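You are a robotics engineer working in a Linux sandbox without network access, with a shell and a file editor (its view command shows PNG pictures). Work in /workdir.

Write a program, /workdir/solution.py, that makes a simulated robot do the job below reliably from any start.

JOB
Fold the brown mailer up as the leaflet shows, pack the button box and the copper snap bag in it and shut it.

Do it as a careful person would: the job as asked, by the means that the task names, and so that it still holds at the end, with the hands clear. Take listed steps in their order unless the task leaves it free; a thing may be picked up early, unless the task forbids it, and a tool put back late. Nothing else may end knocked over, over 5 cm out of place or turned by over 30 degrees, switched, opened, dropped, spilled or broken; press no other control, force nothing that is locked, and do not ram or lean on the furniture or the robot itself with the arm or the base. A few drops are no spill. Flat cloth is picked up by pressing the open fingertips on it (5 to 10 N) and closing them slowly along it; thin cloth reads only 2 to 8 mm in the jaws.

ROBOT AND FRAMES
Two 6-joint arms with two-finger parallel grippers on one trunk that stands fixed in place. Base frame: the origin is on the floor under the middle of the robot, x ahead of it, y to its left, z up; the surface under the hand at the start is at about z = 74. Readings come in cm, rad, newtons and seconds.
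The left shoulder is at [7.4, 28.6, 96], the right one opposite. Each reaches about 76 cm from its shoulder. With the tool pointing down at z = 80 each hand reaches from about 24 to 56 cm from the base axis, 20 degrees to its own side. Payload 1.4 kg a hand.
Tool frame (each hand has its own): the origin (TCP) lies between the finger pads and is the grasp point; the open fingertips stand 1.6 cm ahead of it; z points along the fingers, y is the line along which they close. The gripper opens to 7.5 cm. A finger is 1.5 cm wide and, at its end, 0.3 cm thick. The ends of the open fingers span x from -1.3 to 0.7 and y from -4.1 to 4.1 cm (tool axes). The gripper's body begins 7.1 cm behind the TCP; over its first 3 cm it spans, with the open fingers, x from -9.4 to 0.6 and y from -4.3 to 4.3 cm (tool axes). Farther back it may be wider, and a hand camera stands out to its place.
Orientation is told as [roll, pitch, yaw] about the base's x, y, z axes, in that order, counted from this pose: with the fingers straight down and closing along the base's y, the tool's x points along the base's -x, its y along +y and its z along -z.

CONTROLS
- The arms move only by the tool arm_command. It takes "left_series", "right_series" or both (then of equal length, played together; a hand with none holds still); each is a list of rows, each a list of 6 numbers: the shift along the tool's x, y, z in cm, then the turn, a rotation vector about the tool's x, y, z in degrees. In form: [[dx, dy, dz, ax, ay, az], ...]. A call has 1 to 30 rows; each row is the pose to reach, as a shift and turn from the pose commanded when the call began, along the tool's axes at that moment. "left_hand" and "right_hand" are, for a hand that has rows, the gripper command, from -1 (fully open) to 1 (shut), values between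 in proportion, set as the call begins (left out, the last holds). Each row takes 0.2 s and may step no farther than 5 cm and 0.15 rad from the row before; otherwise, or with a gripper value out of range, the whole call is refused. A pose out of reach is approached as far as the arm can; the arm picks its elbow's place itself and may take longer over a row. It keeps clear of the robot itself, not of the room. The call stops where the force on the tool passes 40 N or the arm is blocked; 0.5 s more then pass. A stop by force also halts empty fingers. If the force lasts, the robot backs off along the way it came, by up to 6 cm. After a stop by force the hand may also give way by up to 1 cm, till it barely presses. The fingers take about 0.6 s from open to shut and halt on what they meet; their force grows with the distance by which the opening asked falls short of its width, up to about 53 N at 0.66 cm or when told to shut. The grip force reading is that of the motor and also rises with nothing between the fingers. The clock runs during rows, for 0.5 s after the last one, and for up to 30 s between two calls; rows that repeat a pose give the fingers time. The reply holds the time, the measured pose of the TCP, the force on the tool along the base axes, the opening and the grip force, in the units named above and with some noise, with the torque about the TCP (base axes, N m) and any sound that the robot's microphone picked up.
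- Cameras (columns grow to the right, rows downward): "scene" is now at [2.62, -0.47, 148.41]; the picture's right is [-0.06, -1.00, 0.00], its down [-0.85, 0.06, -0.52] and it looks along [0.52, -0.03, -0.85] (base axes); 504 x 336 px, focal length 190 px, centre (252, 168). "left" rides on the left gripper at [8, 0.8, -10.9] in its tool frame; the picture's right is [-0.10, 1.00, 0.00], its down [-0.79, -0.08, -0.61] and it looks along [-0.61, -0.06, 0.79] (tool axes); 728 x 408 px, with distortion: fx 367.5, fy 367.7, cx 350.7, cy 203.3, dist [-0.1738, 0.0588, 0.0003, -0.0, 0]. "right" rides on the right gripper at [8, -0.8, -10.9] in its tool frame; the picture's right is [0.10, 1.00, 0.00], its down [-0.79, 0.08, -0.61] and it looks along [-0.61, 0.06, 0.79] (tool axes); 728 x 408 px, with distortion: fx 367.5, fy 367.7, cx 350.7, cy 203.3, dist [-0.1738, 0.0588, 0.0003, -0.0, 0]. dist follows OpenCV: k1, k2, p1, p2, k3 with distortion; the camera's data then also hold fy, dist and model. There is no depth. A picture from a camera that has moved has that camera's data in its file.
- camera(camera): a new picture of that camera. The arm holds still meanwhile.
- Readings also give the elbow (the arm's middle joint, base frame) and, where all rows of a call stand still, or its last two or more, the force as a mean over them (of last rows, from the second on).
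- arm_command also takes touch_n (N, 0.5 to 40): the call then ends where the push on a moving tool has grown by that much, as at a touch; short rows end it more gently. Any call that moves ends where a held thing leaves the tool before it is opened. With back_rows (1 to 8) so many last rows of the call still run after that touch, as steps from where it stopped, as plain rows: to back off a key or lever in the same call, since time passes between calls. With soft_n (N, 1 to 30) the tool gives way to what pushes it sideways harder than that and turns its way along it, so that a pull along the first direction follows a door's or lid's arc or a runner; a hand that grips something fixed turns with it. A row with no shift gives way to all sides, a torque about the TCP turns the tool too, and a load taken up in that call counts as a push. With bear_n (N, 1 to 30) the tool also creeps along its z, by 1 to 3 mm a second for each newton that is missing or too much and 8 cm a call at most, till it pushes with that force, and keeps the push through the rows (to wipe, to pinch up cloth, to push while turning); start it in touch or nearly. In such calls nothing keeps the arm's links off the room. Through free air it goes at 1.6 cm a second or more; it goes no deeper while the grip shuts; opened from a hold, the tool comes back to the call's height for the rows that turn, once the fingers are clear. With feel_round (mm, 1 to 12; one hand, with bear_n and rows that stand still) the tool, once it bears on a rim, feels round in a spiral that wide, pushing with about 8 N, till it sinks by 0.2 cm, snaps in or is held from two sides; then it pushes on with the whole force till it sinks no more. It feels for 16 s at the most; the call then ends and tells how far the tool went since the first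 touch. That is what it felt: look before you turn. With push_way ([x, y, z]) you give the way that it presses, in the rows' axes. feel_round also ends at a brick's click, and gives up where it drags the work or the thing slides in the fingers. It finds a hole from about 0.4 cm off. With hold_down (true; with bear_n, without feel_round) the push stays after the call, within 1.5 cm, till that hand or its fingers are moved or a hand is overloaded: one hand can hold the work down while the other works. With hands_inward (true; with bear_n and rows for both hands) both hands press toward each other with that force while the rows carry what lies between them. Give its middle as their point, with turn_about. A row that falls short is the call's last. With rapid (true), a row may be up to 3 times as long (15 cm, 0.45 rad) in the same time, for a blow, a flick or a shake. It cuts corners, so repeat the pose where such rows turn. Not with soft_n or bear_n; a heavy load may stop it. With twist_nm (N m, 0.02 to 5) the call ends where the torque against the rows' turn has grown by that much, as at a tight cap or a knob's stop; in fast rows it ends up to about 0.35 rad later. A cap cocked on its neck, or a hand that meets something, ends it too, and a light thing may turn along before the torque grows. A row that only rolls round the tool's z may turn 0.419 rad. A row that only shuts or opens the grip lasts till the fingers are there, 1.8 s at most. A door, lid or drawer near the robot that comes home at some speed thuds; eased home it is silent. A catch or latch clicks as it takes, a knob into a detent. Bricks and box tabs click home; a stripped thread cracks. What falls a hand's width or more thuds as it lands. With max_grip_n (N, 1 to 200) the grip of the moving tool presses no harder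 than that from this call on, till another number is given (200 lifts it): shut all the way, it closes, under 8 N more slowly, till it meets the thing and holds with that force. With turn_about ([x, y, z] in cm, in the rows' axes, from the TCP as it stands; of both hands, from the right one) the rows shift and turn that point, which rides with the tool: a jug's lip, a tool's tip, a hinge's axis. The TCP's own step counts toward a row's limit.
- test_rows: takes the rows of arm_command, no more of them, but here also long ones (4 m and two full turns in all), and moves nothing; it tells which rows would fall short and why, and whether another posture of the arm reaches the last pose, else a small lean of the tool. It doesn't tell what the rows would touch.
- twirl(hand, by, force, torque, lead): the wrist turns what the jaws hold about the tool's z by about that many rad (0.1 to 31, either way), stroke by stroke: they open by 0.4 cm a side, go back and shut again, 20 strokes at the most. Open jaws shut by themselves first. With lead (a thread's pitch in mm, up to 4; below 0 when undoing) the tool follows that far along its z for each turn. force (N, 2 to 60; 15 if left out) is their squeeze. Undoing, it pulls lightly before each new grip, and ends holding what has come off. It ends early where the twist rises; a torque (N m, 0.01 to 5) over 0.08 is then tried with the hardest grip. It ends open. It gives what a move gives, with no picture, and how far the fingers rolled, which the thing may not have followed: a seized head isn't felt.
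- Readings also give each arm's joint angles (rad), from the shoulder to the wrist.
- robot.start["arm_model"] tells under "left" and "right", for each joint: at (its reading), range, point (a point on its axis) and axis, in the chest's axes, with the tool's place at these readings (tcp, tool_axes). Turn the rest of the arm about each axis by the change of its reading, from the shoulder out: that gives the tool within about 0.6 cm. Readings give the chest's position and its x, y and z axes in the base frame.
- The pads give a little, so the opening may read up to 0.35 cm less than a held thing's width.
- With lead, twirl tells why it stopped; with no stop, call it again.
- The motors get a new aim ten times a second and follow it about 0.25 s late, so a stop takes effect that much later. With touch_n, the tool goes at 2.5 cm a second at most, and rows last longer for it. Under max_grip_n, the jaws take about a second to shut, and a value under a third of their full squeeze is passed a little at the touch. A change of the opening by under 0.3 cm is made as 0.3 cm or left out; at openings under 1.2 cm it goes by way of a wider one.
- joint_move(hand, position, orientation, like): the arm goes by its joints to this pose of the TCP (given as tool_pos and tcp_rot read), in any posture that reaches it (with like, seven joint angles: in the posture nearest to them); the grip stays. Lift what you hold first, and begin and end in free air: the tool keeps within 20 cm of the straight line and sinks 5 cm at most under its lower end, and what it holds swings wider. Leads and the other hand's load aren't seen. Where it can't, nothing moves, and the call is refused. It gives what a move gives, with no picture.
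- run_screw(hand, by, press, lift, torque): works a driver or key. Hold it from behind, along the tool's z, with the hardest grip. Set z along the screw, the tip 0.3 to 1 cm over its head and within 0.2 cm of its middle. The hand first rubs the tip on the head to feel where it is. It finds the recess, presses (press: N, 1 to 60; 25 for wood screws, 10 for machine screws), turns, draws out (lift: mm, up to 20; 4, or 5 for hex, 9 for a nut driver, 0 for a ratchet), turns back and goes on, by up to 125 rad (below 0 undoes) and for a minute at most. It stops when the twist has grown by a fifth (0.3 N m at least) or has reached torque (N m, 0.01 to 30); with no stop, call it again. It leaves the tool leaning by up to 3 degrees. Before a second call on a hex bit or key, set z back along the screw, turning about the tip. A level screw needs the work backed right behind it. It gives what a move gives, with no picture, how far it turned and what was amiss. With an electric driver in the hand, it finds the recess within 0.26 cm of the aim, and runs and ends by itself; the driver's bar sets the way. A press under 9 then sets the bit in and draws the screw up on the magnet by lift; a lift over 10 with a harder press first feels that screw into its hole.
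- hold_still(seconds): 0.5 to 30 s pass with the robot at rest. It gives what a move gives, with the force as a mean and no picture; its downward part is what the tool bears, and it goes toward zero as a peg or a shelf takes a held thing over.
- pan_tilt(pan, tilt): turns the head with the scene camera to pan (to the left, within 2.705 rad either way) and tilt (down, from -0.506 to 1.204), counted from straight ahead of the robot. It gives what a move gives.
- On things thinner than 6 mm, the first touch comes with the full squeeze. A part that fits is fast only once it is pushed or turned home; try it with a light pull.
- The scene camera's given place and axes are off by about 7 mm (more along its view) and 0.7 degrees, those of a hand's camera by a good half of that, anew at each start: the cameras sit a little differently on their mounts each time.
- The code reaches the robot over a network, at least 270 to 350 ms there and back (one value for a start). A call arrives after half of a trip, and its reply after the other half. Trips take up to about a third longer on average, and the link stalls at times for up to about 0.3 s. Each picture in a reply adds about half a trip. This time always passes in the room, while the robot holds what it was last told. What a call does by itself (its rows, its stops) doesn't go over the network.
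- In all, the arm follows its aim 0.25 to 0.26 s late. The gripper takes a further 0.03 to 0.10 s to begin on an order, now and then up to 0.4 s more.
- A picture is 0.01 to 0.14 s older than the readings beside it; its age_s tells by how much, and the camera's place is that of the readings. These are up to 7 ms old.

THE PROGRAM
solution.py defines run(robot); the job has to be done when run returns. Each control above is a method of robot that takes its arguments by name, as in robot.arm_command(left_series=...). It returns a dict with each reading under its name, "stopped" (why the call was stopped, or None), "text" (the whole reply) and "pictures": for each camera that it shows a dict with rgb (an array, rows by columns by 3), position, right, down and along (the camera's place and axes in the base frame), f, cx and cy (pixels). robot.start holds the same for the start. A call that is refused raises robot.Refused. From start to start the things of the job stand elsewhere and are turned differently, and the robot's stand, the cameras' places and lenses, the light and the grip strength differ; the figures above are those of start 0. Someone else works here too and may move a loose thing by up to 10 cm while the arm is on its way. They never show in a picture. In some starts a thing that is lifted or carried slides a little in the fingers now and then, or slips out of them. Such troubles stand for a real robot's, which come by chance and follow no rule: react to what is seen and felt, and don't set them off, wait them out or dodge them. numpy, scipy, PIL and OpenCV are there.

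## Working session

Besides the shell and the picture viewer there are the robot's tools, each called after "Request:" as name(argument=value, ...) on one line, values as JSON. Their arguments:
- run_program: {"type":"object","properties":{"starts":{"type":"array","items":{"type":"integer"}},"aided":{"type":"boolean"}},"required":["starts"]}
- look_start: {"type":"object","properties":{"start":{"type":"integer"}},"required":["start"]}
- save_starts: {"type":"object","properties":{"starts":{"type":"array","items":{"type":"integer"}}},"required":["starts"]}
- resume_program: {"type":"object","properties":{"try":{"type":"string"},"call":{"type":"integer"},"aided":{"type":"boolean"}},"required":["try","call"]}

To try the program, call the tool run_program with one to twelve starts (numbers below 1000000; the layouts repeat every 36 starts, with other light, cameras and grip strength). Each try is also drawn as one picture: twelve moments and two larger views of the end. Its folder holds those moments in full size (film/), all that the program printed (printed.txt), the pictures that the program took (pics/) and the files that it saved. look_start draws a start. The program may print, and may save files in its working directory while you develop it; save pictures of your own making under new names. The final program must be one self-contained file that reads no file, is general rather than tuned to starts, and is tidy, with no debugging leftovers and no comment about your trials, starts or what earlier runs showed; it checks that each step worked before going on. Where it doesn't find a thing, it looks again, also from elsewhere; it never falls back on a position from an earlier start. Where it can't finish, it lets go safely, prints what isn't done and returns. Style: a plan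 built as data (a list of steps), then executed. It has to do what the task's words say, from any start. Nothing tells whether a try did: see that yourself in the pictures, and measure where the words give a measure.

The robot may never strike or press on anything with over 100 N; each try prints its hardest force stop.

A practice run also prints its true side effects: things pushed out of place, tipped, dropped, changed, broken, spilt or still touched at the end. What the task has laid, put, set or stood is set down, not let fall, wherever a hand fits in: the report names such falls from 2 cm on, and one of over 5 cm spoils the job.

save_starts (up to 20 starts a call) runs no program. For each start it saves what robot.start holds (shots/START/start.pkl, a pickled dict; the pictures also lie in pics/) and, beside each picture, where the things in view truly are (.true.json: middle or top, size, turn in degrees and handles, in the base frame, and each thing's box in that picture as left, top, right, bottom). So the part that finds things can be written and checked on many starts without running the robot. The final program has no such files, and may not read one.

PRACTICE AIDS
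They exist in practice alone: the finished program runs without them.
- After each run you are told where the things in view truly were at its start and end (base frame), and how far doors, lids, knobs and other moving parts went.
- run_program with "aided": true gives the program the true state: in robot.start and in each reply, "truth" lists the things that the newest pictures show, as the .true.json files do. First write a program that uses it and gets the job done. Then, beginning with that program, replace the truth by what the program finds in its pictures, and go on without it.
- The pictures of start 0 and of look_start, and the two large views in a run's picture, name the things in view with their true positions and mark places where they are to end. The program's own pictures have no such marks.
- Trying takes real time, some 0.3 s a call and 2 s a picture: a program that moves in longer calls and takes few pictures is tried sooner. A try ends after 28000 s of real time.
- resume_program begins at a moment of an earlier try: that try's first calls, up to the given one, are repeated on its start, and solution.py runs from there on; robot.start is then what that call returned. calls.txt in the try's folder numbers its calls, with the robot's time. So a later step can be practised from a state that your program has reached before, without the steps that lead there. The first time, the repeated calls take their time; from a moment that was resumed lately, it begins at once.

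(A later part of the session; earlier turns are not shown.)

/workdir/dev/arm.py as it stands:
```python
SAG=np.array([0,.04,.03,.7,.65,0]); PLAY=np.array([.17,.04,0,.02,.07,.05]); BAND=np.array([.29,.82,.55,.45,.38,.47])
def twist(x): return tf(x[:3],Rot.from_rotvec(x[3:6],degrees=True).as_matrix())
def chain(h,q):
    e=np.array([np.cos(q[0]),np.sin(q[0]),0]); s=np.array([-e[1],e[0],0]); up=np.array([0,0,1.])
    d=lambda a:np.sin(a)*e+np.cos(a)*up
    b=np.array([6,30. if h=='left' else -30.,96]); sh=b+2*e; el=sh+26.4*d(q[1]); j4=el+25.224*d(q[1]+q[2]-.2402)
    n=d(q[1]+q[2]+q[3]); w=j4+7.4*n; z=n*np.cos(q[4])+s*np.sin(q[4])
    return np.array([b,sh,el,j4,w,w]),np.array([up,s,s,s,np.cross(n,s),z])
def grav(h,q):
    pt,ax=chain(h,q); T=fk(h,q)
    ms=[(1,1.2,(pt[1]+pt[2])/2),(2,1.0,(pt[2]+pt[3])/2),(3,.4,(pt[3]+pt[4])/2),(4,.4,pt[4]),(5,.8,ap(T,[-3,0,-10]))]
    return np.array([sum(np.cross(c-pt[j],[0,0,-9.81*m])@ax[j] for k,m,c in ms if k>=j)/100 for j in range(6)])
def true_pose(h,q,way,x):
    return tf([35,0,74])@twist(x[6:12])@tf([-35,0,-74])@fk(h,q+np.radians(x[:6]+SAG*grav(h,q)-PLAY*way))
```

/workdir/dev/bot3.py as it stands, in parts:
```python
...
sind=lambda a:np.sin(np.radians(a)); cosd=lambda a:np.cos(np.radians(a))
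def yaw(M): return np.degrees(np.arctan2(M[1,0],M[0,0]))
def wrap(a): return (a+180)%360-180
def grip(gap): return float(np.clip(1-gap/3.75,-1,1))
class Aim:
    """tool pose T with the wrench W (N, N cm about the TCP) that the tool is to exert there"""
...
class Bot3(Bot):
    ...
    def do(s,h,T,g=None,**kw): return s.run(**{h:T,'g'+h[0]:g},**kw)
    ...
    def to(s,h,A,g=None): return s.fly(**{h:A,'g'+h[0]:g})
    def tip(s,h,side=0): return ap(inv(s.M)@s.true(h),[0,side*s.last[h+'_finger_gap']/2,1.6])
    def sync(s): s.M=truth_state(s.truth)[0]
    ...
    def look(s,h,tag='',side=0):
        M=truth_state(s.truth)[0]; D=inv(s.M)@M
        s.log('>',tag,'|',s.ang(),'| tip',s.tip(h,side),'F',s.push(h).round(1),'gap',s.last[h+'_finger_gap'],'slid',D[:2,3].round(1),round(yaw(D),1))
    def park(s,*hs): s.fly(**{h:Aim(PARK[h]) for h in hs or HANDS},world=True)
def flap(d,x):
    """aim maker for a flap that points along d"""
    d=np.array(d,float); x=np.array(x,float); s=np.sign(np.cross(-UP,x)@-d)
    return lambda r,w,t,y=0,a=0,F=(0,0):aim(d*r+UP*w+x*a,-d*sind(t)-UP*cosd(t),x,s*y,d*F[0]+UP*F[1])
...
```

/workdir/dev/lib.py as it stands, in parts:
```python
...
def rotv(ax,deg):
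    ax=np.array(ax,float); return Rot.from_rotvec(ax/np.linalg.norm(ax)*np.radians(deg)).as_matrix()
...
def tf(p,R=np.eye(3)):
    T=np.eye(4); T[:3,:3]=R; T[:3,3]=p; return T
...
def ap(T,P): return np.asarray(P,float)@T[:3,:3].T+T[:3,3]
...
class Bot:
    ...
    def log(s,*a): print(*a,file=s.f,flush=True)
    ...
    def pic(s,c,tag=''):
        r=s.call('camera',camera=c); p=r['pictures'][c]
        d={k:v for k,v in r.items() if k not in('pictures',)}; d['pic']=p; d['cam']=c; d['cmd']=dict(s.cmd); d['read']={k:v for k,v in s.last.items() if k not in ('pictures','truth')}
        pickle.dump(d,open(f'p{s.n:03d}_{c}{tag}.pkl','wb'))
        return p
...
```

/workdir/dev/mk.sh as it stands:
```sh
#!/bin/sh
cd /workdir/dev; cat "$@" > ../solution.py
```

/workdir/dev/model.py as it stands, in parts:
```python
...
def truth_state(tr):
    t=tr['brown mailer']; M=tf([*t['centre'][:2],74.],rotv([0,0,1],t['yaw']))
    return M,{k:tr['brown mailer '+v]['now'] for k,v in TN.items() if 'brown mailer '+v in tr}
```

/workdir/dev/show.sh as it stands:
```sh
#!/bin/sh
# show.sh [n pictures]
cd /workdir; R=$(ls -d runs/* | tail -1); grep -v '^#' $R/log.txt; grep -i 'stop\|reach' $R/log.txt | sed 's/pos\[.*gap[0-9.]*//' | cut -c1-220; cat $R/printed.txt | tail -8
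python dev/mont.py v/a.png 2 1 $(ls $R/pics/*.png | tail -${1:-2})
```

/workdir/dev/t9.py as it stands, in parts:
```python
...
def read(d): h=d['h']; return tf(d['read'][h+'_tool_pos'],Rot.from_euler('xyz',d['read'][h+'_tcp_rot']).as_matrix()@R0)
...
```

View /workdir/start0/pics/000_scene.png

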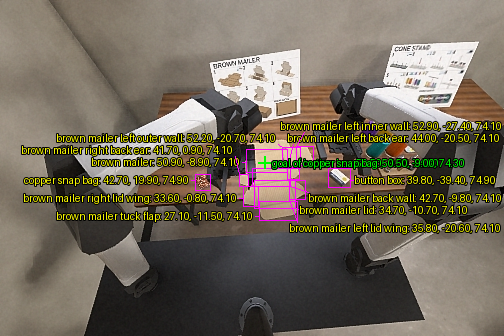

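```bash
cd /workdir; ls v pics | head -80; cat dev/fit.py dev/cam.py dev/mont.py dev/zoom.py dev/lay2.py; cat dev/e10.py; cat shots/21/pics/*scene*.true.json | head -c 5000
```

```text
pics:

v:
a.png
b.png
from scipy.ndimage import map_coordinates,gaussian_filter
NAMES=list(PANELS)
def make_marks():
    rows=[]
    for i,(n,(par,pt,out,poly)) in enumerate(PANELS.items()):
        loops=[poly]+([[(s*8.0,-1.1),(s*8.0,1.1),(s*8.41,1.1),(s*8.41,-1.1)][::s] for s in (1,-1)] if n=='base' else [])
        for j,loop in enumerate(loops):
            for a,c in zip(loop,loop[1:]+loop[:1]):
                a,c=np.array(a),np.array(c); L=np.linalg.norm(c-a); t=(c-a)/L; m=max(1,round(L/.45))
                rows+=[(i,j>0,*(a+t*L*(k+.5)/m),0,*t,0) for k in range(m)]
    rows=np.array(rows); return rows[:,0].astype(int),rows[:,1]>0,rows[:,2:5],rows[:,5:8]
OWNER,HOLE,MARKS,TANG=make_marks()
POLYS=[np.array(p[3]) for p in PANELS.values()]
def inside(poly,q):
    a,c=poly[None],np.roll(poly,-1,0)[None]; x,y=q[:,:1],q[:,1:2]
    cross=(a[...,1]>y)!=(c[...,1]>y)
    return (cross&(x<a[...,0]+(y-a[...,1])*(c[...,0]-a[...,0])/(c[...,1]-a[...,1]+1e-12))).sum(1)%2==1
def first_hit(F,eye,D):
    """panel that each ray meets first (-1: none) and how far along"""
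    who=np.full(len(D),-1); far=np.full(len(D),np.inf)
    for i,T in enumerate(F):
        e=ap(inv(T),eye); d=D@T[:3,:3]; t=(np.sign(e[2])*CARD/2-e[2])/(d[:,2]+1e-12)
        ok=(t>0)&(t<far); ok[ok]=inside(POLYS[i],(e+t[:,None]*d)[ok]); who[ok]=i; far[ok]=t[ok]
    return who,far
def place(F,own,P): return np.einsum('nij,nj->ni',F[own,:3,:3],P)+F[own,:3,3]
class View:
    def __init__(s,pic):
        s.p=pic; rgb=gaussian_filter(pic['rgb'].astype(np.float32),(.7,.7,0))+6
        s.lum=np.log(rgb[...,1]); soft=gaussian_filter(rgb,(.8,.8,0))
        s.hue=soft[...,1]/soft[...,0]; s.blue=soft[...,2]/soft[...,0]; s.size=np.array(s.lum.shape[::-1])
    def at(s,im,uv): return map_coordinates(im,[uv[...,1],uv[...,0]],order=1,mode='nearest')
    def edges(s,C,ang):
        """visible edge marks: owner, point in the panel, pixel, outward normal, whether card lies behind"""
        F=np.array(list(frames(ang).values())); eye=C[:3,3]
        side=np.sign(np.einsum('ij,ij->i',F[:,:3,2],eye-F[:,:3,3]))
        P=MARKS+np.outer(side[OWNER],[0,0,CARD/2]); W=place(F,OWNER,P); Q=ap(inv(C),W)
        ok=(Q[:,2]>3)&(np.hypot(Q[:,0],Q[:,1])<1.6*Q[:,2])
        facing=np.abs(np.einsum('ij,ij->i',F[OWNER,:3,2],W-eye))/np.linalg.norm(W-eye,axis=1); ok&=facing>.2
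        uv=proj(s.p,W,C); ok&=(uv>4).all(1)&(uv<s.size-5).all(1)
        k=np.flatnonzero(ok); own,P,W,uv=OWNER[k],P[k],W[k],uv[k]; out=np.cross(TANG[k],[0,0,1])
        who,_=first_hit(F,eye,place(F,own,P-.2*out)-eye); back,far=first_hit(F,eye,place(F,own,P+.15*out)-eye)
        alike=np.abs(np.einsum('ij,ij->i',F[own,:3,2],F[back,:3,2]))>.9
        ok=(who==own)&(HOLE[k]|(back<0)|((far>.98)&~alike))
        t=proj(s.p,place(F,own,P+.05*TANG[k]),C)-uv; n=np.c_[t[:,1],-t[:,0]]/np.linalg.norm(t,axis=1,keepdims=True)
        n*=np.sign(((proj(s.p,place(F,own,P+.05*out),C)-uv)*n).sum(1))[:,None]
        return own[ok],P[ok],uv[ok],n[ok],((back>=0)&~HOLE[k])[ok]
    def strength(s,uv,n,oncard):
        a,b=s.at(s.lum,uv-n),s.at(s.lum,uv+n); d=np.where(oncard,np.abs(a-b),a-b)
        hi,ho=s.at(s.hue,uv-2.5*n),s.at(s.hue,uv+2.5*n); bi,bo=s.at(s.blue,uv-2.5*n),s.at(s.blue,uv+2.5*n)
        card=(np.abs(hi-s.tone)<.075)&(bi<.82)
        other=np.where(oncard,np.abs(ho-s.tone)<.075,ho<hi-.02)
        return np.where(card&other&(uv>2).all(-1)&(uv<s.size-3).all(-1),np.maximum(d,0),0)
    def learn(s,C,ang):
        own,P,uv,n,on=s.edges(C,ang); q=uv-12*n; h=s.at(s.hue,q)[(s.at(s.blue,q)<.78)&(s.at(s.lum,q)>4.2)]
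        s.tone=np.clip(np.percentile(h,70),.77,.92) if len(h)>10 else .84
    def shift(s,C,ang,reach,turn):
        """pixel targets for the edge marks from the best common shift and turn"""
        own,P,uv,n,on=s.edges(C,ang); k=slice(None,None,max(1,len(uv)//120)); u,m,o=uv[k],n[k],on[k]; mid=u.mean(0); best=(-1,)
        g=np.arange(-reach,reach+1,2.5); G=np.stack(np.meshgrid(g,g),-1).reshape(-1,1,2)
        for a in np.radians(np.arange(-turn,turn+.1,1.5)):
            R=np.array([[np.cos(a),np.sin(a)],[-np.sin(a),np.cos(a)]])
            sc=np.minimum(s.strength((u-mid)@R+mid+G,m*1.8,o),.25).sum(1); i=sc.argmax()
            if sc[i]>best[0]: best=(sc[i],(uv-mid)@R+mid+G[i])
        return own,P,best[1],n,np.ones(len(n))
    def match(s,C,ang,reach):
        own,P,uv,n,on=s.edges(C,ang); ts=np.arange(-reach,reach+.1,.5)
        d=s.strength(uv[:,None]+ts[:,None]*n[:,None],n[:,None],on[:,None])
        peak=np.zeros_like(d,bool); peak[:,1:-1]=(d[:,1:-1]>=d[:,:-2])&(d[:,1:-1]>=d[:,2:])
        k=(np.minimum(d,.2)*peak*(1-.5*(ts/reach)**2)).argmax(1).clip(1,len(ts)-2); i=np.arange(len(k))
        a,b,c=d[i,k-1],d[i,k],d[i,k+1]; t=ts[k]+.25*np.clip((a-c)/(a-2*b+c-1e-9),-1,1); ok=(b>.04)&peak[i,k]
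        s.seen=len(ok)
        return own[ok],P[ok],(uv+t[:,None]*n)[ok],n[ok],np.ones(ok.sum())
def solve(view,model,x,mean,info,m,scale,sigma=1.5,iters=4):
    own,P,tgt,n,w0=m
    def res(x):
        C,ang=model(x); F=np.array(list(frames(ang).values()))
        return ((proj(view.p,place(F,own,P),C)-tgt)*n).sum(1)
    r=res(x); J=np.column_stack([(res(x+1e-4*e)-r)/1e-4 for e in np.eye(len(x))])
    for it in range(iters):
        w=w0/(1+(r/scale)**2)/sigma**2; H=J.T@(w[:,None]*J)+info
        x=x-np.linalg.solve(H,J.T@(w*r)+info@(x-mean)); r=res(x)
    return x,H,r
def twist(x): return tf(x[:3],Rot.from_rotvec(x[3:6],degrees=True).as_matrix())
def overlay(view,C,ang,m=None):
    im=view.p['rgb'].copy(); own,P,uv,n,on=view.edges(C,ang)
    for q,o in zip(uv,on): cv2.circle(im,tuple((q*16).round().astype(int)),14,(255,0,255) if o else (0,0,255),-1,cv2.LINE_AA,4)
    if m is not None:
        for q in m[2]: cv2.circle(im,tuple((q*16).round().astype(int)),10,(0,255,0),-1,cv2.LINE_AA,4)
    return im
def camT(p): return tf(p['position'],np.column_stack([p['right'],p['down'],p['along']]))
def camK(p): return np.array([[p['f'],0,p['cx']],[0,p.get('fy',p['f']),p['cy']],[0,0,1.]]),np.array(p.get('dist',np.zeros(5)),float)
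def proj(p,P,T=None):
    T=camT(p) if T is None else T
    Q=ap(inv(T),np.atleast_2d(P)); K,D=camK(p); x=Q[:,:2]/Q[:,2:]; r2=(x*x).sum(1,keepdims=True)
    x=x*(1+D[0]*r2+D[1]*r2*r2); return x*[K[0,0],K[1,1]]+K[:2,2]
def rays(p,uv):
    K,D=camK(p); x=cv2.undistortPointsIter(np.array(uv,float).reshape(-1,1,2),K,D,None,None,(3,30,1e-9)).reshape(-1,2); return np.c_[x,np.ones(len(x))]
def ortho(p,T,o,ex,ey,xr,yr,s):
    X,Y=np.meshgrid(np.arange(*xr,1/s),np.arange(*yr,1/s)); P=np.array(o)+X.reshape(-1,1)*ex+Y.reshape(-1,1)*ey
    uv=proj(p,P,T).astype(np.float32).reshape(*X.shape,2)
    return cv2.remap(p['rgb'],uv[...,0],uv[...,1],cv2.INTER_CUBIC)
import sys,glob
from PIL import Image,ImageDraw
# mont.py out cols scale files...
out,cols,sc=sys.argv[1],int(sys.argv[2]),float(sys.argv[3]); fs=sys.argv[4:]
ims=[]
for f in fs:
    im=Image.open(f).convert('RGB')
    if 'left' in f.split('/')[-1] or 'right' in f.split('/')[-1]: im=im.rotate(180)
    k=sc*408/im.height
    im=im.resize((int(im.width*k),int(im.height*k)),Image.LANCZOS); ImageDraw.Draw(im).text((3,3),f.split('/')[-1][:-4],fill=(255,255,0)); ims.append(im)
w=max(i.width for i in ims); h=max(i.height for i in ims)
W=Image.new('RGB',(w*cols,h*((len(ims)+cols-1)//cols)))
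for i,im in enumerate(ims): W.paste(im,((i%cols)*w,(i//cols)*h))
W.save(out)
import sys
from PIL import Image
# zoom.py out x0 y0 x1 y1 k files (coordinates in the turned picture)
out=sys.argv[1]; box=list(map(int,sys.argv[2:6])); k=int(sys.argv[6]); fs=sys.argv[7:]
w,h=(box[2]-box[0])*k,(box[3]-box[1])*k; W=Image.new('RGB',(w*len(fs),h))
for i,f in enumerate(fs):
    im=Image.open(f); im=im if 'scene' in f else im.rotate(180)
    W.paste(im.crop(box).resize((w,h),Image.BICUBIC).point(lambda v:255*(v/255)**.6),(i*w,0))
W.save(out)
exec(open('dev/lib.py').read()+open('dev/cam.py').read()+open('dev/model.py').read())
import json
tiles=[]
for s in range(36):
    d=pickle.load(open(f'shots/{s}/start.pkl','rb')); p=d['pictures']['scene']
    im=ortho(p,camT(p),[0,0,74],np.array([0,-1.,0]),np.array([-1.,0,0]),(-65,65),(-95,-5),2.2)
    im=np.ascontiguousarray(im)
    c=lambda x,y:(int((65-y)*2.2),int((95-x)*2.2))
    cv2.circle(im,c(38,0),int(23*2.2),(0,255,0),1); cv2.circle(im,c(38,0),2,(0,255,0),-1)
    cv2.putText(im,str(s),(3,14),0,.5,(255,255,0),1); tiles.append(im)
cv2.imwrite('v/a.png',np.vstack([np.hstack(tiles[i:i+6]) for i in range(0,36,6)])[...,::-1])
def run(robot):
    b=Bot(robot); h='right'; T0=b.cmd[h]
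    def test(Ts):
        rows=[]
        for T in Ts:
            D=inv(T0)@T; rows.append([float(v) for v in (*D[:3,3],*Rot.from_matrix(D[:3,:3]).as_rotvec(degrees=True))])
        return robot.test_rows(right_series=rows)
    first=True
    for name,R in (('vert',rpy(0,0,0)),('roll+',rpy(0,0,90)),('roll-',rpy(0,0,-60)),('fwd45',rpy(0,-45,30)),('fwd50roll',frame([.65,.4,-.64],[-.4,.65,0])),('side50',rpy(50,0,0))):
        for y in (-2,-17):
            for z in (76,82,90):
                xs=np.arange(38,9,-1.); r=test([tf([x,y,z],R) for x in xs])
                if first: b.log({k:v for k,v in r.items() if k!='pictures'}); first=False
                t=r['text']; i=t.find('row'); b.log('>',name,y,z,t[i:i+110].replace('\n',' '))
{"time_s": 0.0, "things": [{"name": "brown mailer", "centre": [36.0, 1.3, 74.1], "size": [17.6, 10.3, 0.3], "yaw": -105.0, "tilt": 0, "foot_top_z": [74.0, 74.3], "box": [209, 172, 261, 203]}, {"name": "button box", "centre": [47.9, -27.6, 74.9], "size": [7.5, 4.5, 1.8], "yaw": 140.0, "tilt": 0, "foot_top_z": [74.0, 75.8], "box": [295, 141, 311, 161]}, {"name": "brown mailer inside", "top": [36.4, 1.2, 74.3], "size": [13.2, 7.6], "yaw": -105.0}, {"name": "copper snap bag", "centre": [57.6, 23.5, 74.9], "size": [5.1, 8.8, 1.7], "yaw": 25.0, "tilt": 1, "foot_top_z": [73.9, 75.8], "box": [166, 137, 187, 154]}, {"name": "brown mailer right inner wall", "centre": [31.2, -16.7, 74.1], "handles": [[30.6, -18.8, 74.1]], "moves": "turns", "axis": [-0.97, 0.26, 0.0], "pivot": [32.0, -13.8, 74.1], "now": -0.0, "shut_open": [90.0, 0.0], "box": [276, 180, 295, 206]}, {"name": "brown mailer right wall top", "centre": [32.1, -13.5, 74.1], "moves": "turns", "axis": [-0.97, 0.26, 0.0], "pivot": [32.1, -13.1, 74.1], "now": -0.0, "shut_open": [90.0, 0.0], "box": [275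, 180, 278, 205]}, {"name": "brown mailer right outer wall", "centre": [32.9, -10.2, 74.1], "moves": "turns", "axis": [-0.97, 0.26, 0.0], "pivot": [33.7, -7.2, 74.1], "now": -0.0, "shut_open": [90.0, 0.0], "box": [257, 177, 277, 206]}, {"name": "brown mailer right back ear", "centre": [41.0, -11.2, 74.1], "handles": [[40.2, -12.7, 74.1]], "moves": "turns", "axis": [-0.97, 0.26, 0.0], "pivot": [41.8, -9.0, 74.1], "now": 0.0, "shut_open": [90.0, 0.0], "box": [260, 164, 273, 178]}, {"name": "brown mailer right front ear", "centre": [25.4, -7.0, 74.1], "handles": [[25.4, -8.8, 74.1]], "moves": "turns", "axis": [-0.97, 0.26, 0.0], "pivot": [25.8, -4.8, 74.1], "now": -0.0, "shut_open": [90.0, 0.0], "box": [254, 204, 269, 220]}, {"name": "brown mailer right lid wing", "centre": [49.1, -12.5, 74.1], "handles": [[49.5, -14.8, 74.1]], "moves": "turns", "axis": [-0.97, 0.26, 0.0], "pivot": [49.5, -10.3, 74.1], "now": 0.0, "shut_open": [90.0, 0.0], "box": [260, 144, 274, 163]}, {"name": "brown mailer back wall", "centre": [43.9, -0.8, 74.1], "moves": "turns", "axis": [-0.26, -0.97, 0.0], "pivot": [41.0, 0.0, 74.1], "now": -0.0, "shut_open": [90.0, 0.0], "box": [216, 159, 261, 177]}, {"name": "brown mailer front wall", "centre": [28.1, 3.4, 74.1], "moves": "turns", "axis": [0.26, 0.97, 0.0], "pivot": [31.0, 2.6, 74.1], "now": 0.0, "shut_open": [90.0, 0.0], "box": [205, 197, 257, 220]}, {"name": "brown mailer lid", "centre": [51.7, -2.9, 74.1], "moves": "turns", "axis": [-0.26, -0.97, 0.0], "pivot": [46.9, -1.6, 74.1], "now": -0.0, "shut_open": [90.0, 0.0], "box": [221, 139, 262, 163]}, {"name": "brown mailer tuck flap", "centre": [59.1, -4.8, 74.1], "handles": [[60.9, -5.3, 74.1]], "moves": "turns", "axis": [-0.26, -0.97, 0.0], "pivot": [56.5, -4.1, 74.1], "now": -0.0, "shut_open": [90.0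, 0.0], "box": [227, 130, 262, 143]}, {"name": "brown mailer left back ear", "centre": [46.5, 9.6, 74.1], "handles": [[46.6, 11.4, 74.1]], "moves": "turns", "axis": [0.97, -0.26, 0.0], "pivot": [46.2, 7.4, 74.1], "now": 0.0, "shut_open": [90.0, 0.0], "box": [204, 159, 219, 172]}, {"name": "brown mailer left outer wall", "centre": [39.0, 12.8, 74.1], "moves": "turns", "axis": [0.97, -0.26, 0.0], "pivot": [38.2, 9.8, 74.1], "now": -0.0, "shut_open": [90.0, 0.0], "box": [192, 170, 215, 197]}]}
```

```bash
cd /workdir; python dev/lay2.py; ls runs; ls runs/029_start21 runs/029_start21/*/ | head -60
```

```text
003_start21
004_start21
005_start21
006_start21
007_start21
008_start21
009_start21
010_start21
011_start21
012_start21
013_start21
014_start21
015_start21
016_start21
016_start3
016_start31
017_start21
018_start21
019_start21
020_start21
021_start21
022_start31
023_start31
024_start21
025_start21
026_start21
027_start21
028_start31
029_start21
030_start31
031_start21
032_start21
033_start21
runs/029_start21:
calls.txt
film
film.png
log.txt
p002_scene.pkl
p011_scene.pkl
pics
printed.txt
solution.py

runs/029_start21/film/:
00_0s.png
01_3s.png
02_9s.png
03_15s.png
04_22s.png
05_22s.png
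06_35s.png
07_41s.png
08_46s.png
09_52s.png
10_58s.png
11_61s.png

runs/029_start21/pics/:
000_left.json
000_left.png
000_right.json
000_right.png
000_scene.json
000_scene.png
002_scene.json
002_scene.png
014_scene.json
014_scene.png
```

View /workdir/v/a.png

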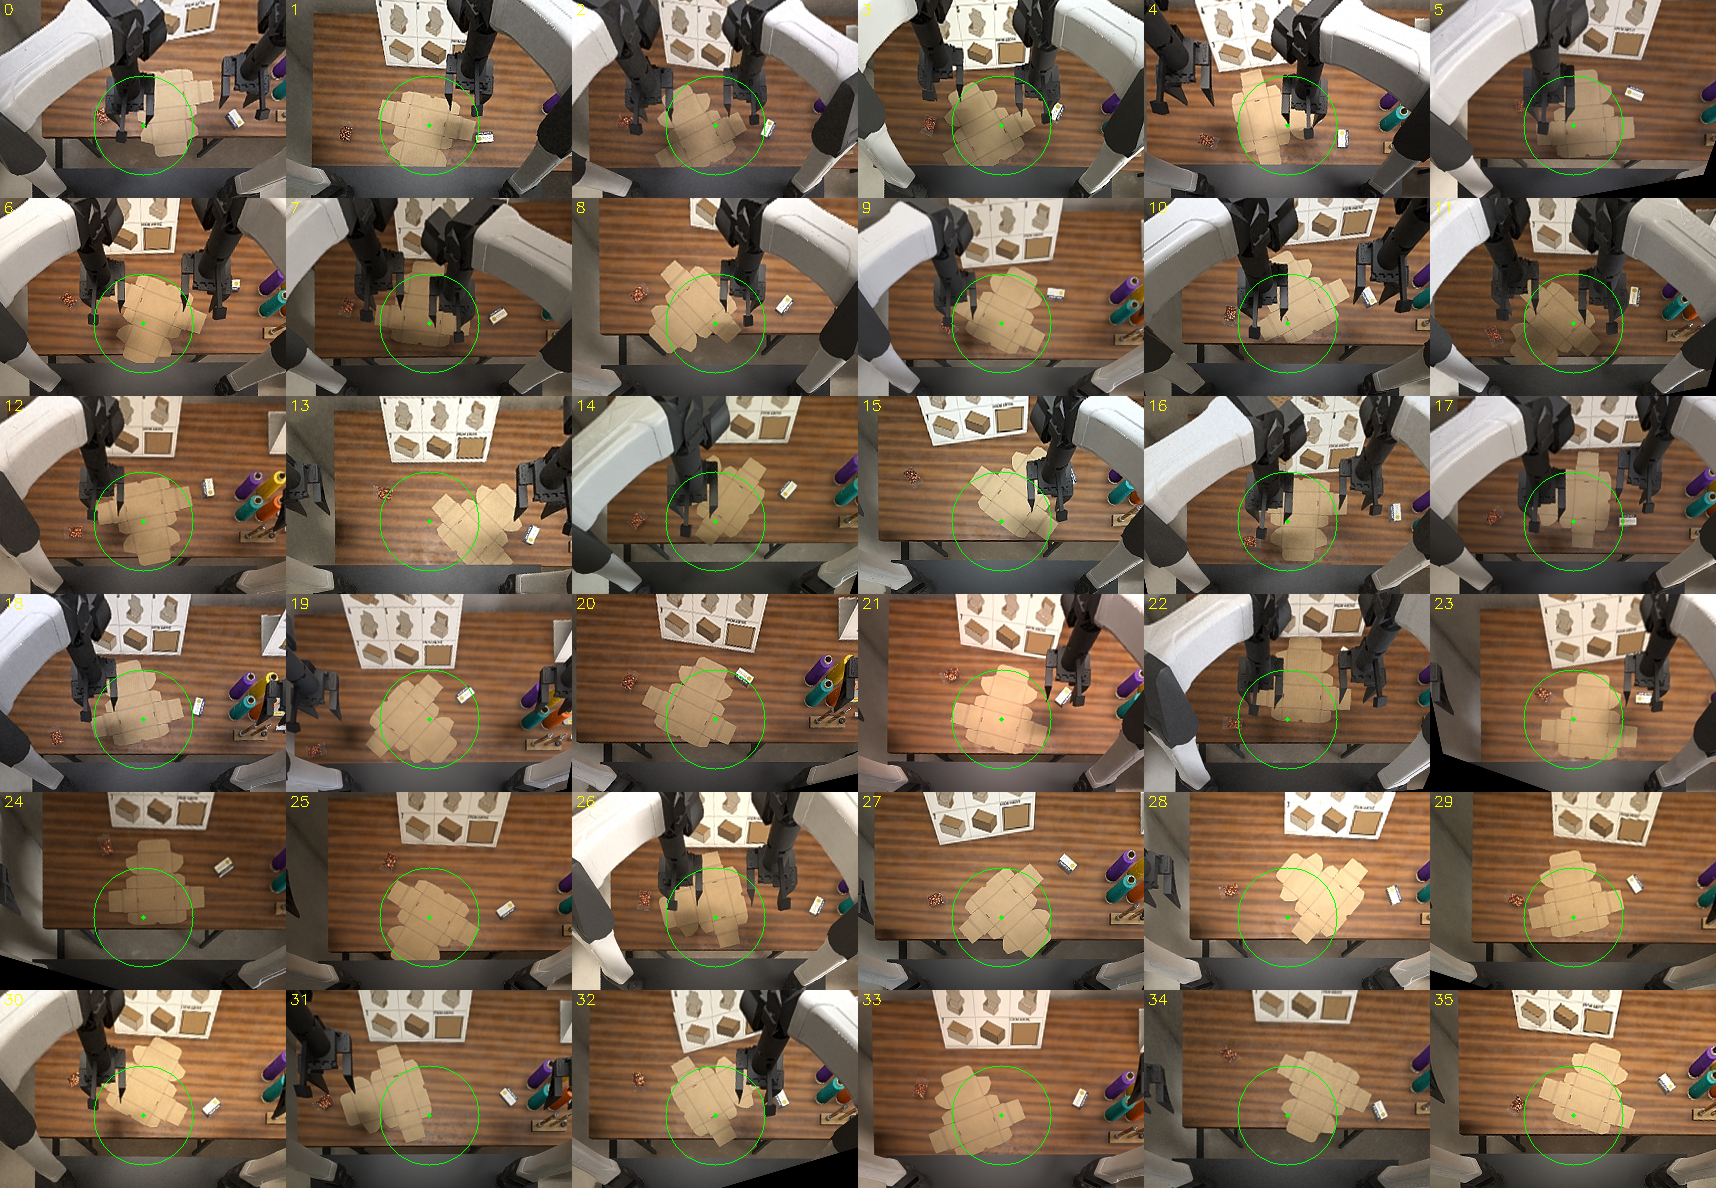

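```bash
cd /workdir/dev; cat > steps.py <<'EOF'
def other(h): return 'left' if h=='right' else 'right'
def lift(b,h,d,x,hinge,edge,a=0,squeeze=6,press=18,top=48):
    R=flap(d,x); s=np.sign(np.cross(-UP,x)@-np.array(d,float)); r=edge-6.85; L=edge-hinge
    def both(t,gap):
        A=R(r,.3,t,gap/2,a,(0,-press)); B=R(r+gap,0,t,-gap/2,a,(0,-3)); return Aim(A.T,A.W+B.W)
    def at(k):
        e=np.array([hinge+L*cosd(k)-r,L*sind(k)]); return R(r,.3,2.3-np.degrees(np.arctan2(e[1],e[0])),np.hypot(*e)/2,a,(0,-press))
    b.to(h,R(r,3,2.3,3.75,a),-1); b.do(h,[R(r,.3,2.3,3.75,a),both(2.3,7.5)],step=1); b.look(h,'down',s)
    b.do(h,[both(2.3,6.9)]*4,1,max_grip_n=squeeze); b.look(h,'pinched',s); b.log('   outer',b.tip(h,-s),b.last[h+'_grasp_force'])
    b.do(h,[at(k) for k in np.linspace(0,top,9)[1:]]+[at(top)]*10,rstep=.07); b.look(h,'top',s)
    t=-top*.85
    b.do(h,[R(r,.3,t,3.75,a)],-1,max_grip_n=200); b.do(h,[R(r,3,t,3.75,a),R(r,8,-10,3.75,a)],step=2.5); b.look(h,'free',s); b.sync()
def drag(b,h,d,x,hinge,edge,ang,M1,a=0):
    R=flap(d,x); e=max(ang,32); k=edge-hinge-2; r,w=hinge+k*cosd(ang),.15+k*sind(ang)
    at=lambda back:R(r+back*cosd(e),w+back*sind(e),90-e,0,a)
    b.to(h,R(r+4,w+7,90-e,0,a),grip(2.4)); b.do(h,[at(4),at(0)]); b.do(h,[at(0)]*3,1,max_grip_n=200); b.look(h,'gripped')
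    M0=b.M; G=at(0); c0,c1=ap(M0,G.T[:3,3]),ap(M1,G.T[:3,3]); dy=wrap(yaw(M1)-yaw(M0)); P=[]
    for k in np.linspace(0,1,9):
        Rm=rotv(UP,yaw(M0)+dy*k); P.append(tf(c0*(1-k)+c1*k-Rm@G.T[:3,3]+.3*UP,Rm)@G)
    b.do(h,P+[M1@G],world=True); b.M=M1; b.look(h,'moved')
    b.do(h,[at(0)]*2,grip(2.4)); b.do(h,[at(4),R(r+4,w+7,90-e,0,a)],step=2.5); b.look(h,'let go'); b.sync()
def hold(b,h,R,r,t,a=0,f=14,w=.3):
    b.to(h,R(r+3,w+6,t,0,a),1); b.do(h,[R(r,w+1,t,0,a),R(r,w+.14,t,0,a),R(r,w+.14,t,0,a,(0,-f))],step=1.2); b.look(h,'hold')
def arcw(R,hinge,rad,ks,t=55,a=0): return [R(hinge+rad*cosd(k),.15+rad*sind(k),t,0,a) for k in ks]
EOF
cat > e11.py <<'EOF'
def run(robot):
    b=Bot3(robot,31); X=[-1,0,0]
    b.park(); b.pic('scene'); b.sync()
    lift(b,'left',[0,1,0],X,21.2,26.75,2.5)
    ang=truth_state(b.truth)[1]
    if ang['tuck']<12: return
    drag(b,'left',[0,1,0],X,21.2,26.75,ang['tuck'],tf([40,-6,74]),2.5)
    b.park('left')
    lift(b,'right',[0,-1,0],X,5.17,11.21,4)
    b.park(); b.pic('scene')
EOF
sh mk.sh lib.py model.py arm.py bot3.py steps.py e11.py
```

```text
(no output)
```

Request:
run_program(starts=[31], aided=true)

```text
start 31: the program ran to its end; ended at 22 s after 8 calls; force stops 0; side effects: none; picture: runs/034_start31/film.png
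truly, at the start (base frame, cm): brown mailer middle [46.1, 10.5, 74.1], turned 17.0 degrees; button box middle [44.4, -37.6, 74.9], turned -140.0 degrees; brown mailer inside top [46.0, 10.9, 74.3], turned 17.0 degrees; copper snap bag middle [41.7, 44.8, 74.9], turned 41.0 degrees; knurled mast rod middle [31.5, -51.0, 81.0], turned -90.0 degrees; plain mast rod middle [31.5, -56.5, 81.0], turned -90.0 degrees; teal thread cone middle [41.5, -49.2, 79.6], turned 120.0 degrees; peg block middle [31.5, -56.0, 75.2], turned -90.0 degrees; brown mailer left lid wing middle [31.8, 23.1, 74.1], turned to 0.0 degrees (shut 90.0, open 0.0); orange thread cone middle [41.5, -58.5, 79.6], turned -20.0 degrees; brown mailer left back ear middle [33.5, 15.0, 74.1], turned to 0.0 degrees (shut 90.0, open 0.0); black thumb nut middle [31.5, -61.5, 76.1], turned -90.0 degrees; brown mailer lid middle [41.3, 26.0, 74.1], turned to -0.0 degrees (shut 90.0, open 0.0); brown mailer tuck flap middle [39.1, 33.3, 74.1], turned to -0.0 degrees (shut 90.0, open 0.0); purple thread cone middle [51.0, -49.2, 79.6], turned 50.0 degrees; brown mailer back wall middle [43.7, 18.3, 74.1], turned to -0.0 degrees (shut 90.0, open 0.0)
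truly, at the end (base frame, cm): brown mailer middle [46.1, 11.2, 74.2], turned 17.0 degrees; button box middle [44.4, -37.6, 74.9], turned -140.0 degrees; brown mailer inside top [46.0, 11.6, 74.3], turned 17.0 degrees; copper snap bag middle [41.7, 44.8, 74.9], turned 41.0 degrees; brown mailer tuck flap middle [39.1, 34.1, 74.2], turned to 0.8 degrees (shut 90.0, open 0.0); brown mailer lid middle [41.3, 26.7, 74.2], turned to -0.0 degrees (shut 90.0, open 0.0); brown mailer left lid wing middle [31.8, 23.8, 74.2], turned to 0.1 degrees (shut 90.0, open 0.0); brown mailer right lid wing middle [50.8, 29.6, 74.2], turned to 0.3 degrees (shut 90.0, open 0.0); brown mailer back wall middle [43.7, 19.1, 74.2], turned to 0.0 degrees (shut 90.0, open 0.0); brown mailer left back ear middle [33.5, 15.7, 74.2], turned to 0.1 degrees (shut 90.0, open 0.0); knurled mast rod middle [31.5, -51.0, 81.0], turned -90.0 degrees; brown mailer right back ear middle [54.0, 22.0, 74.2], turned to 0.2 degrees (shut 90.0, open 0.0); plain mast rod middle [31.5, -56.5, 81.0], turned -90.0 degrees; teal thread cone middle [41.5, -49.2, 79.6], turned 120.0 degrees; brown mailer left outer wall middle [34.7, 7.7, 74.2], turned to 0.0 degrees (shut 90.0, open 0.0); brown mailer left wall top middle [31.5, 6.7, 74.2], turned to 0.0 degrees (shut 90.0, open 0.0)
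truly, parts that move: brown mailer left lid wing turns from 90 (shut) to 0 (open) degrees: 0 at the start, 0 to 0.1 on the way, 0.1 at the end; brown mailer left back ear turns from 90 (shut) to 0 (open) degrees: 0 at the start, 0 to 0.1 on the way, 0.1 at the end; brown mailer lid turns from 90 (shut) to 0 (open) degrees: -0 at the start, -0 to -0 on the way, -0 at the end; brown mailer tuck flap turns from 90 (shut) to 0 (open) degrees: -0 at the start, -0 to 0.8 on the way, 0.8 at the end; brown mailer back wall turns from 90 (shut) to 0 (open) degrees: -0 at the start, -0 to -0 on the way, 0 at the end; brown mailer right lid wing turns from 90 (shut) to 0 (open) degrees: 0 at the start, 0 to 0.3 on the way, 0.3 at the end; brown mailer right back ear turns from 90 (shut) to 0 (open) degrees: 0 at the start, 0 to 0.2 on the way, 0.2 at the end; brown mailer left outer wall turns from 90 (shut) to 0 (open) degrees: -0 at the start, -0 to -0 on the way, 0 at the end
```

```bash
sh /workdir/dev/show.sh 2
```

```text
> down |  | tip [-2.81 19.84  0.06] F [  0.2   2.9 -21.1] gap 7.5 slid [0. 0.] 0.0
> pinched |  | tip [-2.84 19.99  0.03] F [  0.2   2.1 -19.3] gap 6.95 slid [0.  0.1] 0.0
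   outer [-2.85 26.94 -0.2 ] 4.6
> top |  | tip [-2.58 21.05  0.19] F [ 1.3  0.5 -7.4] gap 0.0 slid [0.1 1. ] 0.0
> free |  | tip [-2.46 19.93  8.  ] F [-0.  -0.1 -0.8] gap 7.48 slid [0.2 0.7] 0.0
```

```bash
cd /workdir/dev; cat > e11.py <<'EOF'
def lift2(b,h,d,x,hinge,edge,a=0,squeeze=6,press=18,po=3):
    R=flap(d,x); s=np.sign(np.cross(-UP,x)@-np.array(d,float)); r=edge-6.85; L=edge-hinge
    def both(t,gap):
        A=R(r,.3,t,gap/2,a,(0,-press)); B=R(r+gap,0,t,-gap/2,a,(0,-po)); return Aim(A.T,A.W+B.W)
    def at(k):
        e=np.array([hinge+L*cosd(k)-r,L*sind(k)]); return R(r,.3,2.3-np.degrees(np.arctan2(e[1],e[0])),np.hypot(*e)/2,a,(0,-press))
    b.log('> ----',squeeze,press)
    b.to(h,R(r,3,2.3,3.75,a),-1); b.do(h,[R(r,.3,2.3,3.75,a),both(2.3,7.5)],step=1)
    b.do(h,[both(2.3,6.9)]*6,1,max_grip_n=squeeze); b.look(h,'pinched',s); b.log('   outer',b.tip(h,-s),b.last[h+'_grasp_force']); b.pic(h)
    ok=True
    for k in (0,4,8,14,24,36,48):
        b.do(h,[at(k)],rstep=.04); b.look(h,f'k{k}',s); b.log('   outer',b.tip(h,-s),b.last[h+'_grasp_force'])
        if b.last[h+'_finger_gap']<5.5: ok=False; break
    t=2.3-k*.85
    b.do(h,[R(r,.3,t,3.75,a)],-1,max_grip_n=200); b.do(h,[R(r,3,t,3.75,a),R(r,5,-10,3.75,a)],step=2.5); b.look(h,'free',s); b.sync()
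    return ok
def run(robot):
    b=Bot3(robot,31); X=[-1,0,0]
    b.park(); b.pic('scene'); b.sync()
    for sq in (6,10,14):
        if lift2(b,'left',[0,1,0],X,21.2,26.75,2.5,sq): break
EOF
sh mk.sh lib.py model.py arm.py bot3.py steps.py e11.py
```

```text
(no output)
```

Request:
run_program(starts=[31], aided=true)

```text
start 31: the program ran to its end; ended at 60 s after 35 calls; force stops 0; side effects: none; picture: runs/035_start31/film.png
truly, at the start (base frame, cm): brown mailer middle [46.1, 10.5, 74.1], turned 17.0 degrees; button box middle [44.4, -37.6, 74.9], turned -140.0 degrees; brown mailer inside top [46.0, 10.9, 74.3], turned 17.0 degrees; copper snap bag middle [41.7, 44.8, 74.9], turned 41.0 degrees; knurled mast rod middle [31.5, -51.0, 81.0], turned -90.0 degrees; plain mast rod middle [31.5, -56.5, 81.0], turned -90.0 degrees; teal thread cone middle [41.5, -49.2, 79.6], turned 120.0 degrees; peg block middle [31.5, -56.0, 75.2], turned -90.0 degrees; brown mailer left lid wing middle [31.8, 23.1, 74.1], turned to 0.0 degrees (shut 90.0, open 0.0); orange thread cone middle [41.5, -58.5, 79.6], turned -20.0 degrees; brown mailer left back ear middle [33.5, 15.0, 74.1], turned to 0.0 degrees (shut 90.0, open 0.0); black thumb nut middle [31.5, -61.5, 76.1], turned -90.0 degrees; brown mailer lid middle [41.3, 26.0, 74.1], turned to -0.0 degrees (shut 90.0, open 0.0); brown mailer tuck flap middle [39.1, 33.3, 74.1], turned to -0.0 degrees (shut 90.0, open 0.0); purple thread cone middle [51.0, -49.2, 79.6], turned 50.0 degrees; brown mailer back wall middle [43.7, 18.3, 74.1], turned to -0.0 degrees (shut 90.0, open 0.0)
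truly, at the end (base frame, cm): brown mailer middle [45.8, 12.1, 74.2], turned 17.0 degrees; button box middle [44.4, -37.6, 74.9], turned -140.0 degrees; brown mailer inside top [45.7, 12.5, 74.3], turned 17.0 degrees; copper snap bag middle [41.7, 44.8, 74.9], turned 41.0 degrees; brown mailer tuck flap middle [38.7, 34.9, 74.6], turned to 9.3 degrees (shut 90.0, open 0.0); brown mailer lid middle [41.0, 27.6, 74.2], turned to -0.0 degrees (shut 90.0, open 0.0); brown mailer left lid wing middle [31.5, 24.6, 74.2], turned to 0.2 degrees (shut 90.0, open 0.0); brown mailer right lid wing middle [50.4, 30.6, 74.2], turned to 0.3 degrees (shut 90.0, open 0.0); brown mailer back wall middle [43.4, 20.0, 74.2], turned to -0.0 degrees (shut 90.0, open 0.0); brown mailer left back ear middle [33.2, 16.6, 74.2], turned to 0.1 degrees (shut 90.0, open 0.0); brown mailer right back ear middle [53.7, 23.0, 74.2], turned to 0.1 degrees (shut 90.0, open 0.0); knurled mast rod middle [31.5, -51.0, 81.0], turned -90.0 degrees; plain mast rod middle [31.5, -56.5, 81.0], turned -90.0 degrees; teal thread cone middle [41.5, -49.2, 79.6], turned 120.0 degrees; brown mailer left outer wall middle [34.5, 8.6, 74.2], turned to 0.1 degrees (shut 90.0, open 0.0); brown mailer left wall top middle [31.3, 7.5, 74.2], turned to 0.0 degrees (shut 90.0, open 0.0)
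truly, parts that move: brown mailer left lid wing turns from 90 (shut) to 0 (open) degrees: 0 at the start, 0 to 0.2 on the way, 0.2 at the end; brown mailer left back ear turns from 90 (shut) to 0 (open) degrees: 0 at the start, 0 to 0.1 on the way, 0.1 at the end; brown mailer lid turns from 90 (shut) to 0 (open) degrees: -0 at the start, -0.1 to -0 on the way, -0 at the end; brown mailer tuck flap turns from 90 (shut) to 0 (open) degrees: -0 at the start, -0 to 23.9 on the way, 9.3 at the end; brown mailer back wall turns from 90 (shut) to 0 (open) degrees: -0 at the start, -0.1 to -0 on the way, -0 at the end; brown mailer right lid wing turns from 90 (shut) to 0 (open) degrees: 0 at the start, 0 to 0.3 on the way, 0.3 at the end; brown mailer right back ear turns from 90 (shut) to 0 (open) degrees: 0 at the start, 0 to 0.1 on the way, 0.1 at the end; brown mailer left outer wall turns from 90 (shut) to 0 (open) degrees: -0 at the start, -0 to 0.2 on the way, 0.1 at the end
```

```bash
sh /workdir/dev/show.sh 2
```

```text
> ---- 6 18
> pinched |  | tip [-2.82 19.97  0.03] F [  0.2   2.1 -18.9] gap 6.93 slid [0.  0.1] 0.0
   outer [-2.82 26.9  -0.21] 3.1
> k0 |  | tip [-2.82 20.04  0.06] F [  0.7   3.4 -10.7] gap 6.71 slid [0.1 0.2] 0.0
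   outer [-2.82 26.75 -0.19] 6.6
> k4 | tuck=4 | tip [-2.76 20.03  0.04] F [  0.5   3.2 -10.4] gap 6.69 slid [0.1 0.2] 0.0
   outer [-2.78 26.72  0.14] 5.7
> k8 | tuck=8 | tip [-2.78 20.02  0.08] F [  0.5   3.1 -12.9] gap 6.67 slid [0.1 0.2] 0.0
   outer [-2.79 26.68  0.51] 5.7
> k14 |  | tip [-2.8  20.09  0.07] F [  0.8   2.8 -13.2] gap 6.12 slid [0.1 0.2] 0.0
   outer [-2.81 26.14  0.99] 0.1
> k24 |  | tip [-2.68 20.78  0.13] F [ 0.9  2.3 -9.8] gap 3.26 slid [0.1 0.7] 0.0
   outer [-2.72 23.92  1.  ] 0.1
> free |  | tip [-2.48 19.88  5.02] F [-0.1 -0.1 -0.3] gap 7.5 slid [0.1 0.9] 0.0
> ---- 10 18
> pinched |  | tip [-2.91 20.38  0.05] F [  0.1   2.  -18.2] gap 6.6 slid [-0.   0.3] 0.0
   outer [-2.93 26.98 -0.19] 8.7
> k0 |  | tip [-2.93 20.33  0.06] F [ 0.7  3.  -9.6] gap 6.58 slid [-0.   0.3] 0.0
   outer [-2.94 26.91 -0.13] 8.7
> k4 | tuck=5 | tip [-2.88 20.33  0.05] F [ 0.6  2.7 -9.2] gap 6.58 slid [-0.   0.3] 0.0
   outer [-2.89 26.9   0.22] 7.6
> k8 | tuck=8 | tip [-2.87 20.33  0.08] F [  0.4   2.6 -11.7] gap 6.56 slid [-0.   0.3] 0.0
   outer [-2.88 26.87  0.57] 6.4
> k14 |  | tip [-2.84 20.83  0.1 ] F [  0.6   2.5 -12.5] gap 4.8 slid [0.1 0.4] 0.0
   outer [-2.86 25.57  0.86] 0.1
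> free |  | tip [-2.47 20.06  4.96] F [-0.  -0.1  0.3] gap 7.48 slid [0.1 0.5] 0.0
> ---- 14 18
> pinched |  | tip [-2.83 20.32  0.04] F [  0.1   2.  -19.3] gap 6.49 slid [-0.   0.2] 0.0
   outer [-2.86 26.8  -0.19] 11.1
> k0 |  | tip [-2.8  20.27  0.05] F [  0.7   3.1 -10.5] gap 6.49 slid [-0.   0.2] 0.0
   outer [-2.84 26.76 -0.17] 10.5
> k4 | tuck=5 | tip [-2.81 20.29  0.03] F [ 0.7  2.8 -9.6] gap 6.47 slid [-0.   0.2] 0.0
   outer [-2.83 26.76  0.18] 10.7
> k8 | tuck=8 | tip [-2.79 20.27  0.08] F [  0.5   2.6 -12. ] gap 6.45 slid [-0.   0.2] 0.0
   outer [-2.81 26.7   0.57] 9.1
> k14 | tuck=14 | tip [-2.81 20.33  0.1 ] F [  0.7   2.2 -11.5] gap 6.4 slid [-0.   0.2] 0.0
   outer [-2.83 26.66  1.1 ] 14.7
> k24 | tuck=24 | tip [-2.84 20.33  0.13] F [  1.1   1.6 -10.4] gap 6.31 slid [-0.   0.2] 0.0
   outer [-2.87 26.35  2.  ] 9.8
> k36 | tuck=9 | tip [-2.84 20.86  0.2 ] F [  1.1   0.8 -11.9] gap 4.6 slid [0.1 0.2] 0.0
   outer [-2.85 24.94  2.33] 0.0
> free | tuck=9 | tip [-2.5  19.88  4.97] F [-0.   0.  -0.1] gap 7.48 slid [-0.   0.2] 0.0
```

```bash
cd /workdir/dev; python - <<'EOF'
s=open('steps.py').read()
a=s.index('def lift'); c=s.index('def drag')
s=s[:a]+'''def lift(b,h,d,x,hinge,edge,k0,top,a=0,squeeze=15,press=18,dwell=5):
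    R=flap(d,x); s=np.sign(np.cross(-UP,x)@-np.array(d,float)); L=edge-hinge; r=min(hinge+L*cosd(k0)-6.85,hinge-.5); flat=k0<6
    def chord(k): e=np.array([hinge+L*cosd(k)-r,L*sind(k)]); return np.hypot(*e),np.degrees(np.arctan2(e[1],e[0]))
    t0=2.3 if flat else 0
    def both(gap):
        A=R(r,.3,t0,gap/2,a,(0,-press)); B=R(r+gap,0,t0,-gap/2,a,(0,-3*flat)); return Aim(A.T,A.W+B.W)
    def at(k):
        c,e=chord(k); return R(r,.3,t0-e+chord(k0)[1],(c*cosd(chord(k0)[1])-.35)/2,a,(0,-press))
    b.to(h,R(r,3+L*sind(k0),t0,3.75,a),-1); b.do(h,[R(r,.3,t0,3.75,a),both(7.5)],step=1)
    b.do(h,[both(hinge+L*cosd(k0)-r-.2)]*2,grip(4.8),max_grip_n=squeeze); b.look(h,'pinched',s); b.log('   outer',b.tip(h,-s),b.last[h+'_grasp_force'])
    b.do(h,[at(k) for k in np.linspace(k0,top,int((top-k0)/8)+2)[1:]]+[at(top)]*dwell,rstep=.148); b.look(h,'top',s)
    t=t0-chord(top)[1]+chord(k0)[1]
    b.do(h,[R(r,.3,t,3.75,a)],-1,max_grip_n=200); b.do(h,[R(r,3,t,3.75,a),R(r,7,-5,3.75,a)],step=2.5); b.look(h,'free',s); b.sync()
def angs(b): return truth_state(b.truth)[1]
'''+s[c:]
open('steps.py','w').write(s)
EOF
cat > e11.py <<'EOF'
def run(robot):
    b=Bot3(robot,31); X=[-1,0,0]
    b.park(); b.pic('scene'); b.sync()
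    for i in range(3):
        k=angs(b)['tuck']
        if k<18: lift(b,'left',[0,1,0],X,21.2,26.75,k,45 if k<6 else 58,2.5)
    if angs(b)['tuck']<12: return
    drag(b,'left',[0,1,0],X,21.2,26.75,angs(b)['tuck'],tf([40,-6,74]),2.5)
    b.park('left'); b.pic('scene'); b.sync()
    for i in range(3):
        k=angs(b)['front']
        if k<18: lift(b,'right',[0,-1,0],X,5.17,11.21,k,45 if k<6 else 58,4)
    b.park(); b.pic('scene')
EOF
sh mk.sh lib.py model.py arm.py bot3.py steps.py e11.py
```

```text
(no output)
```

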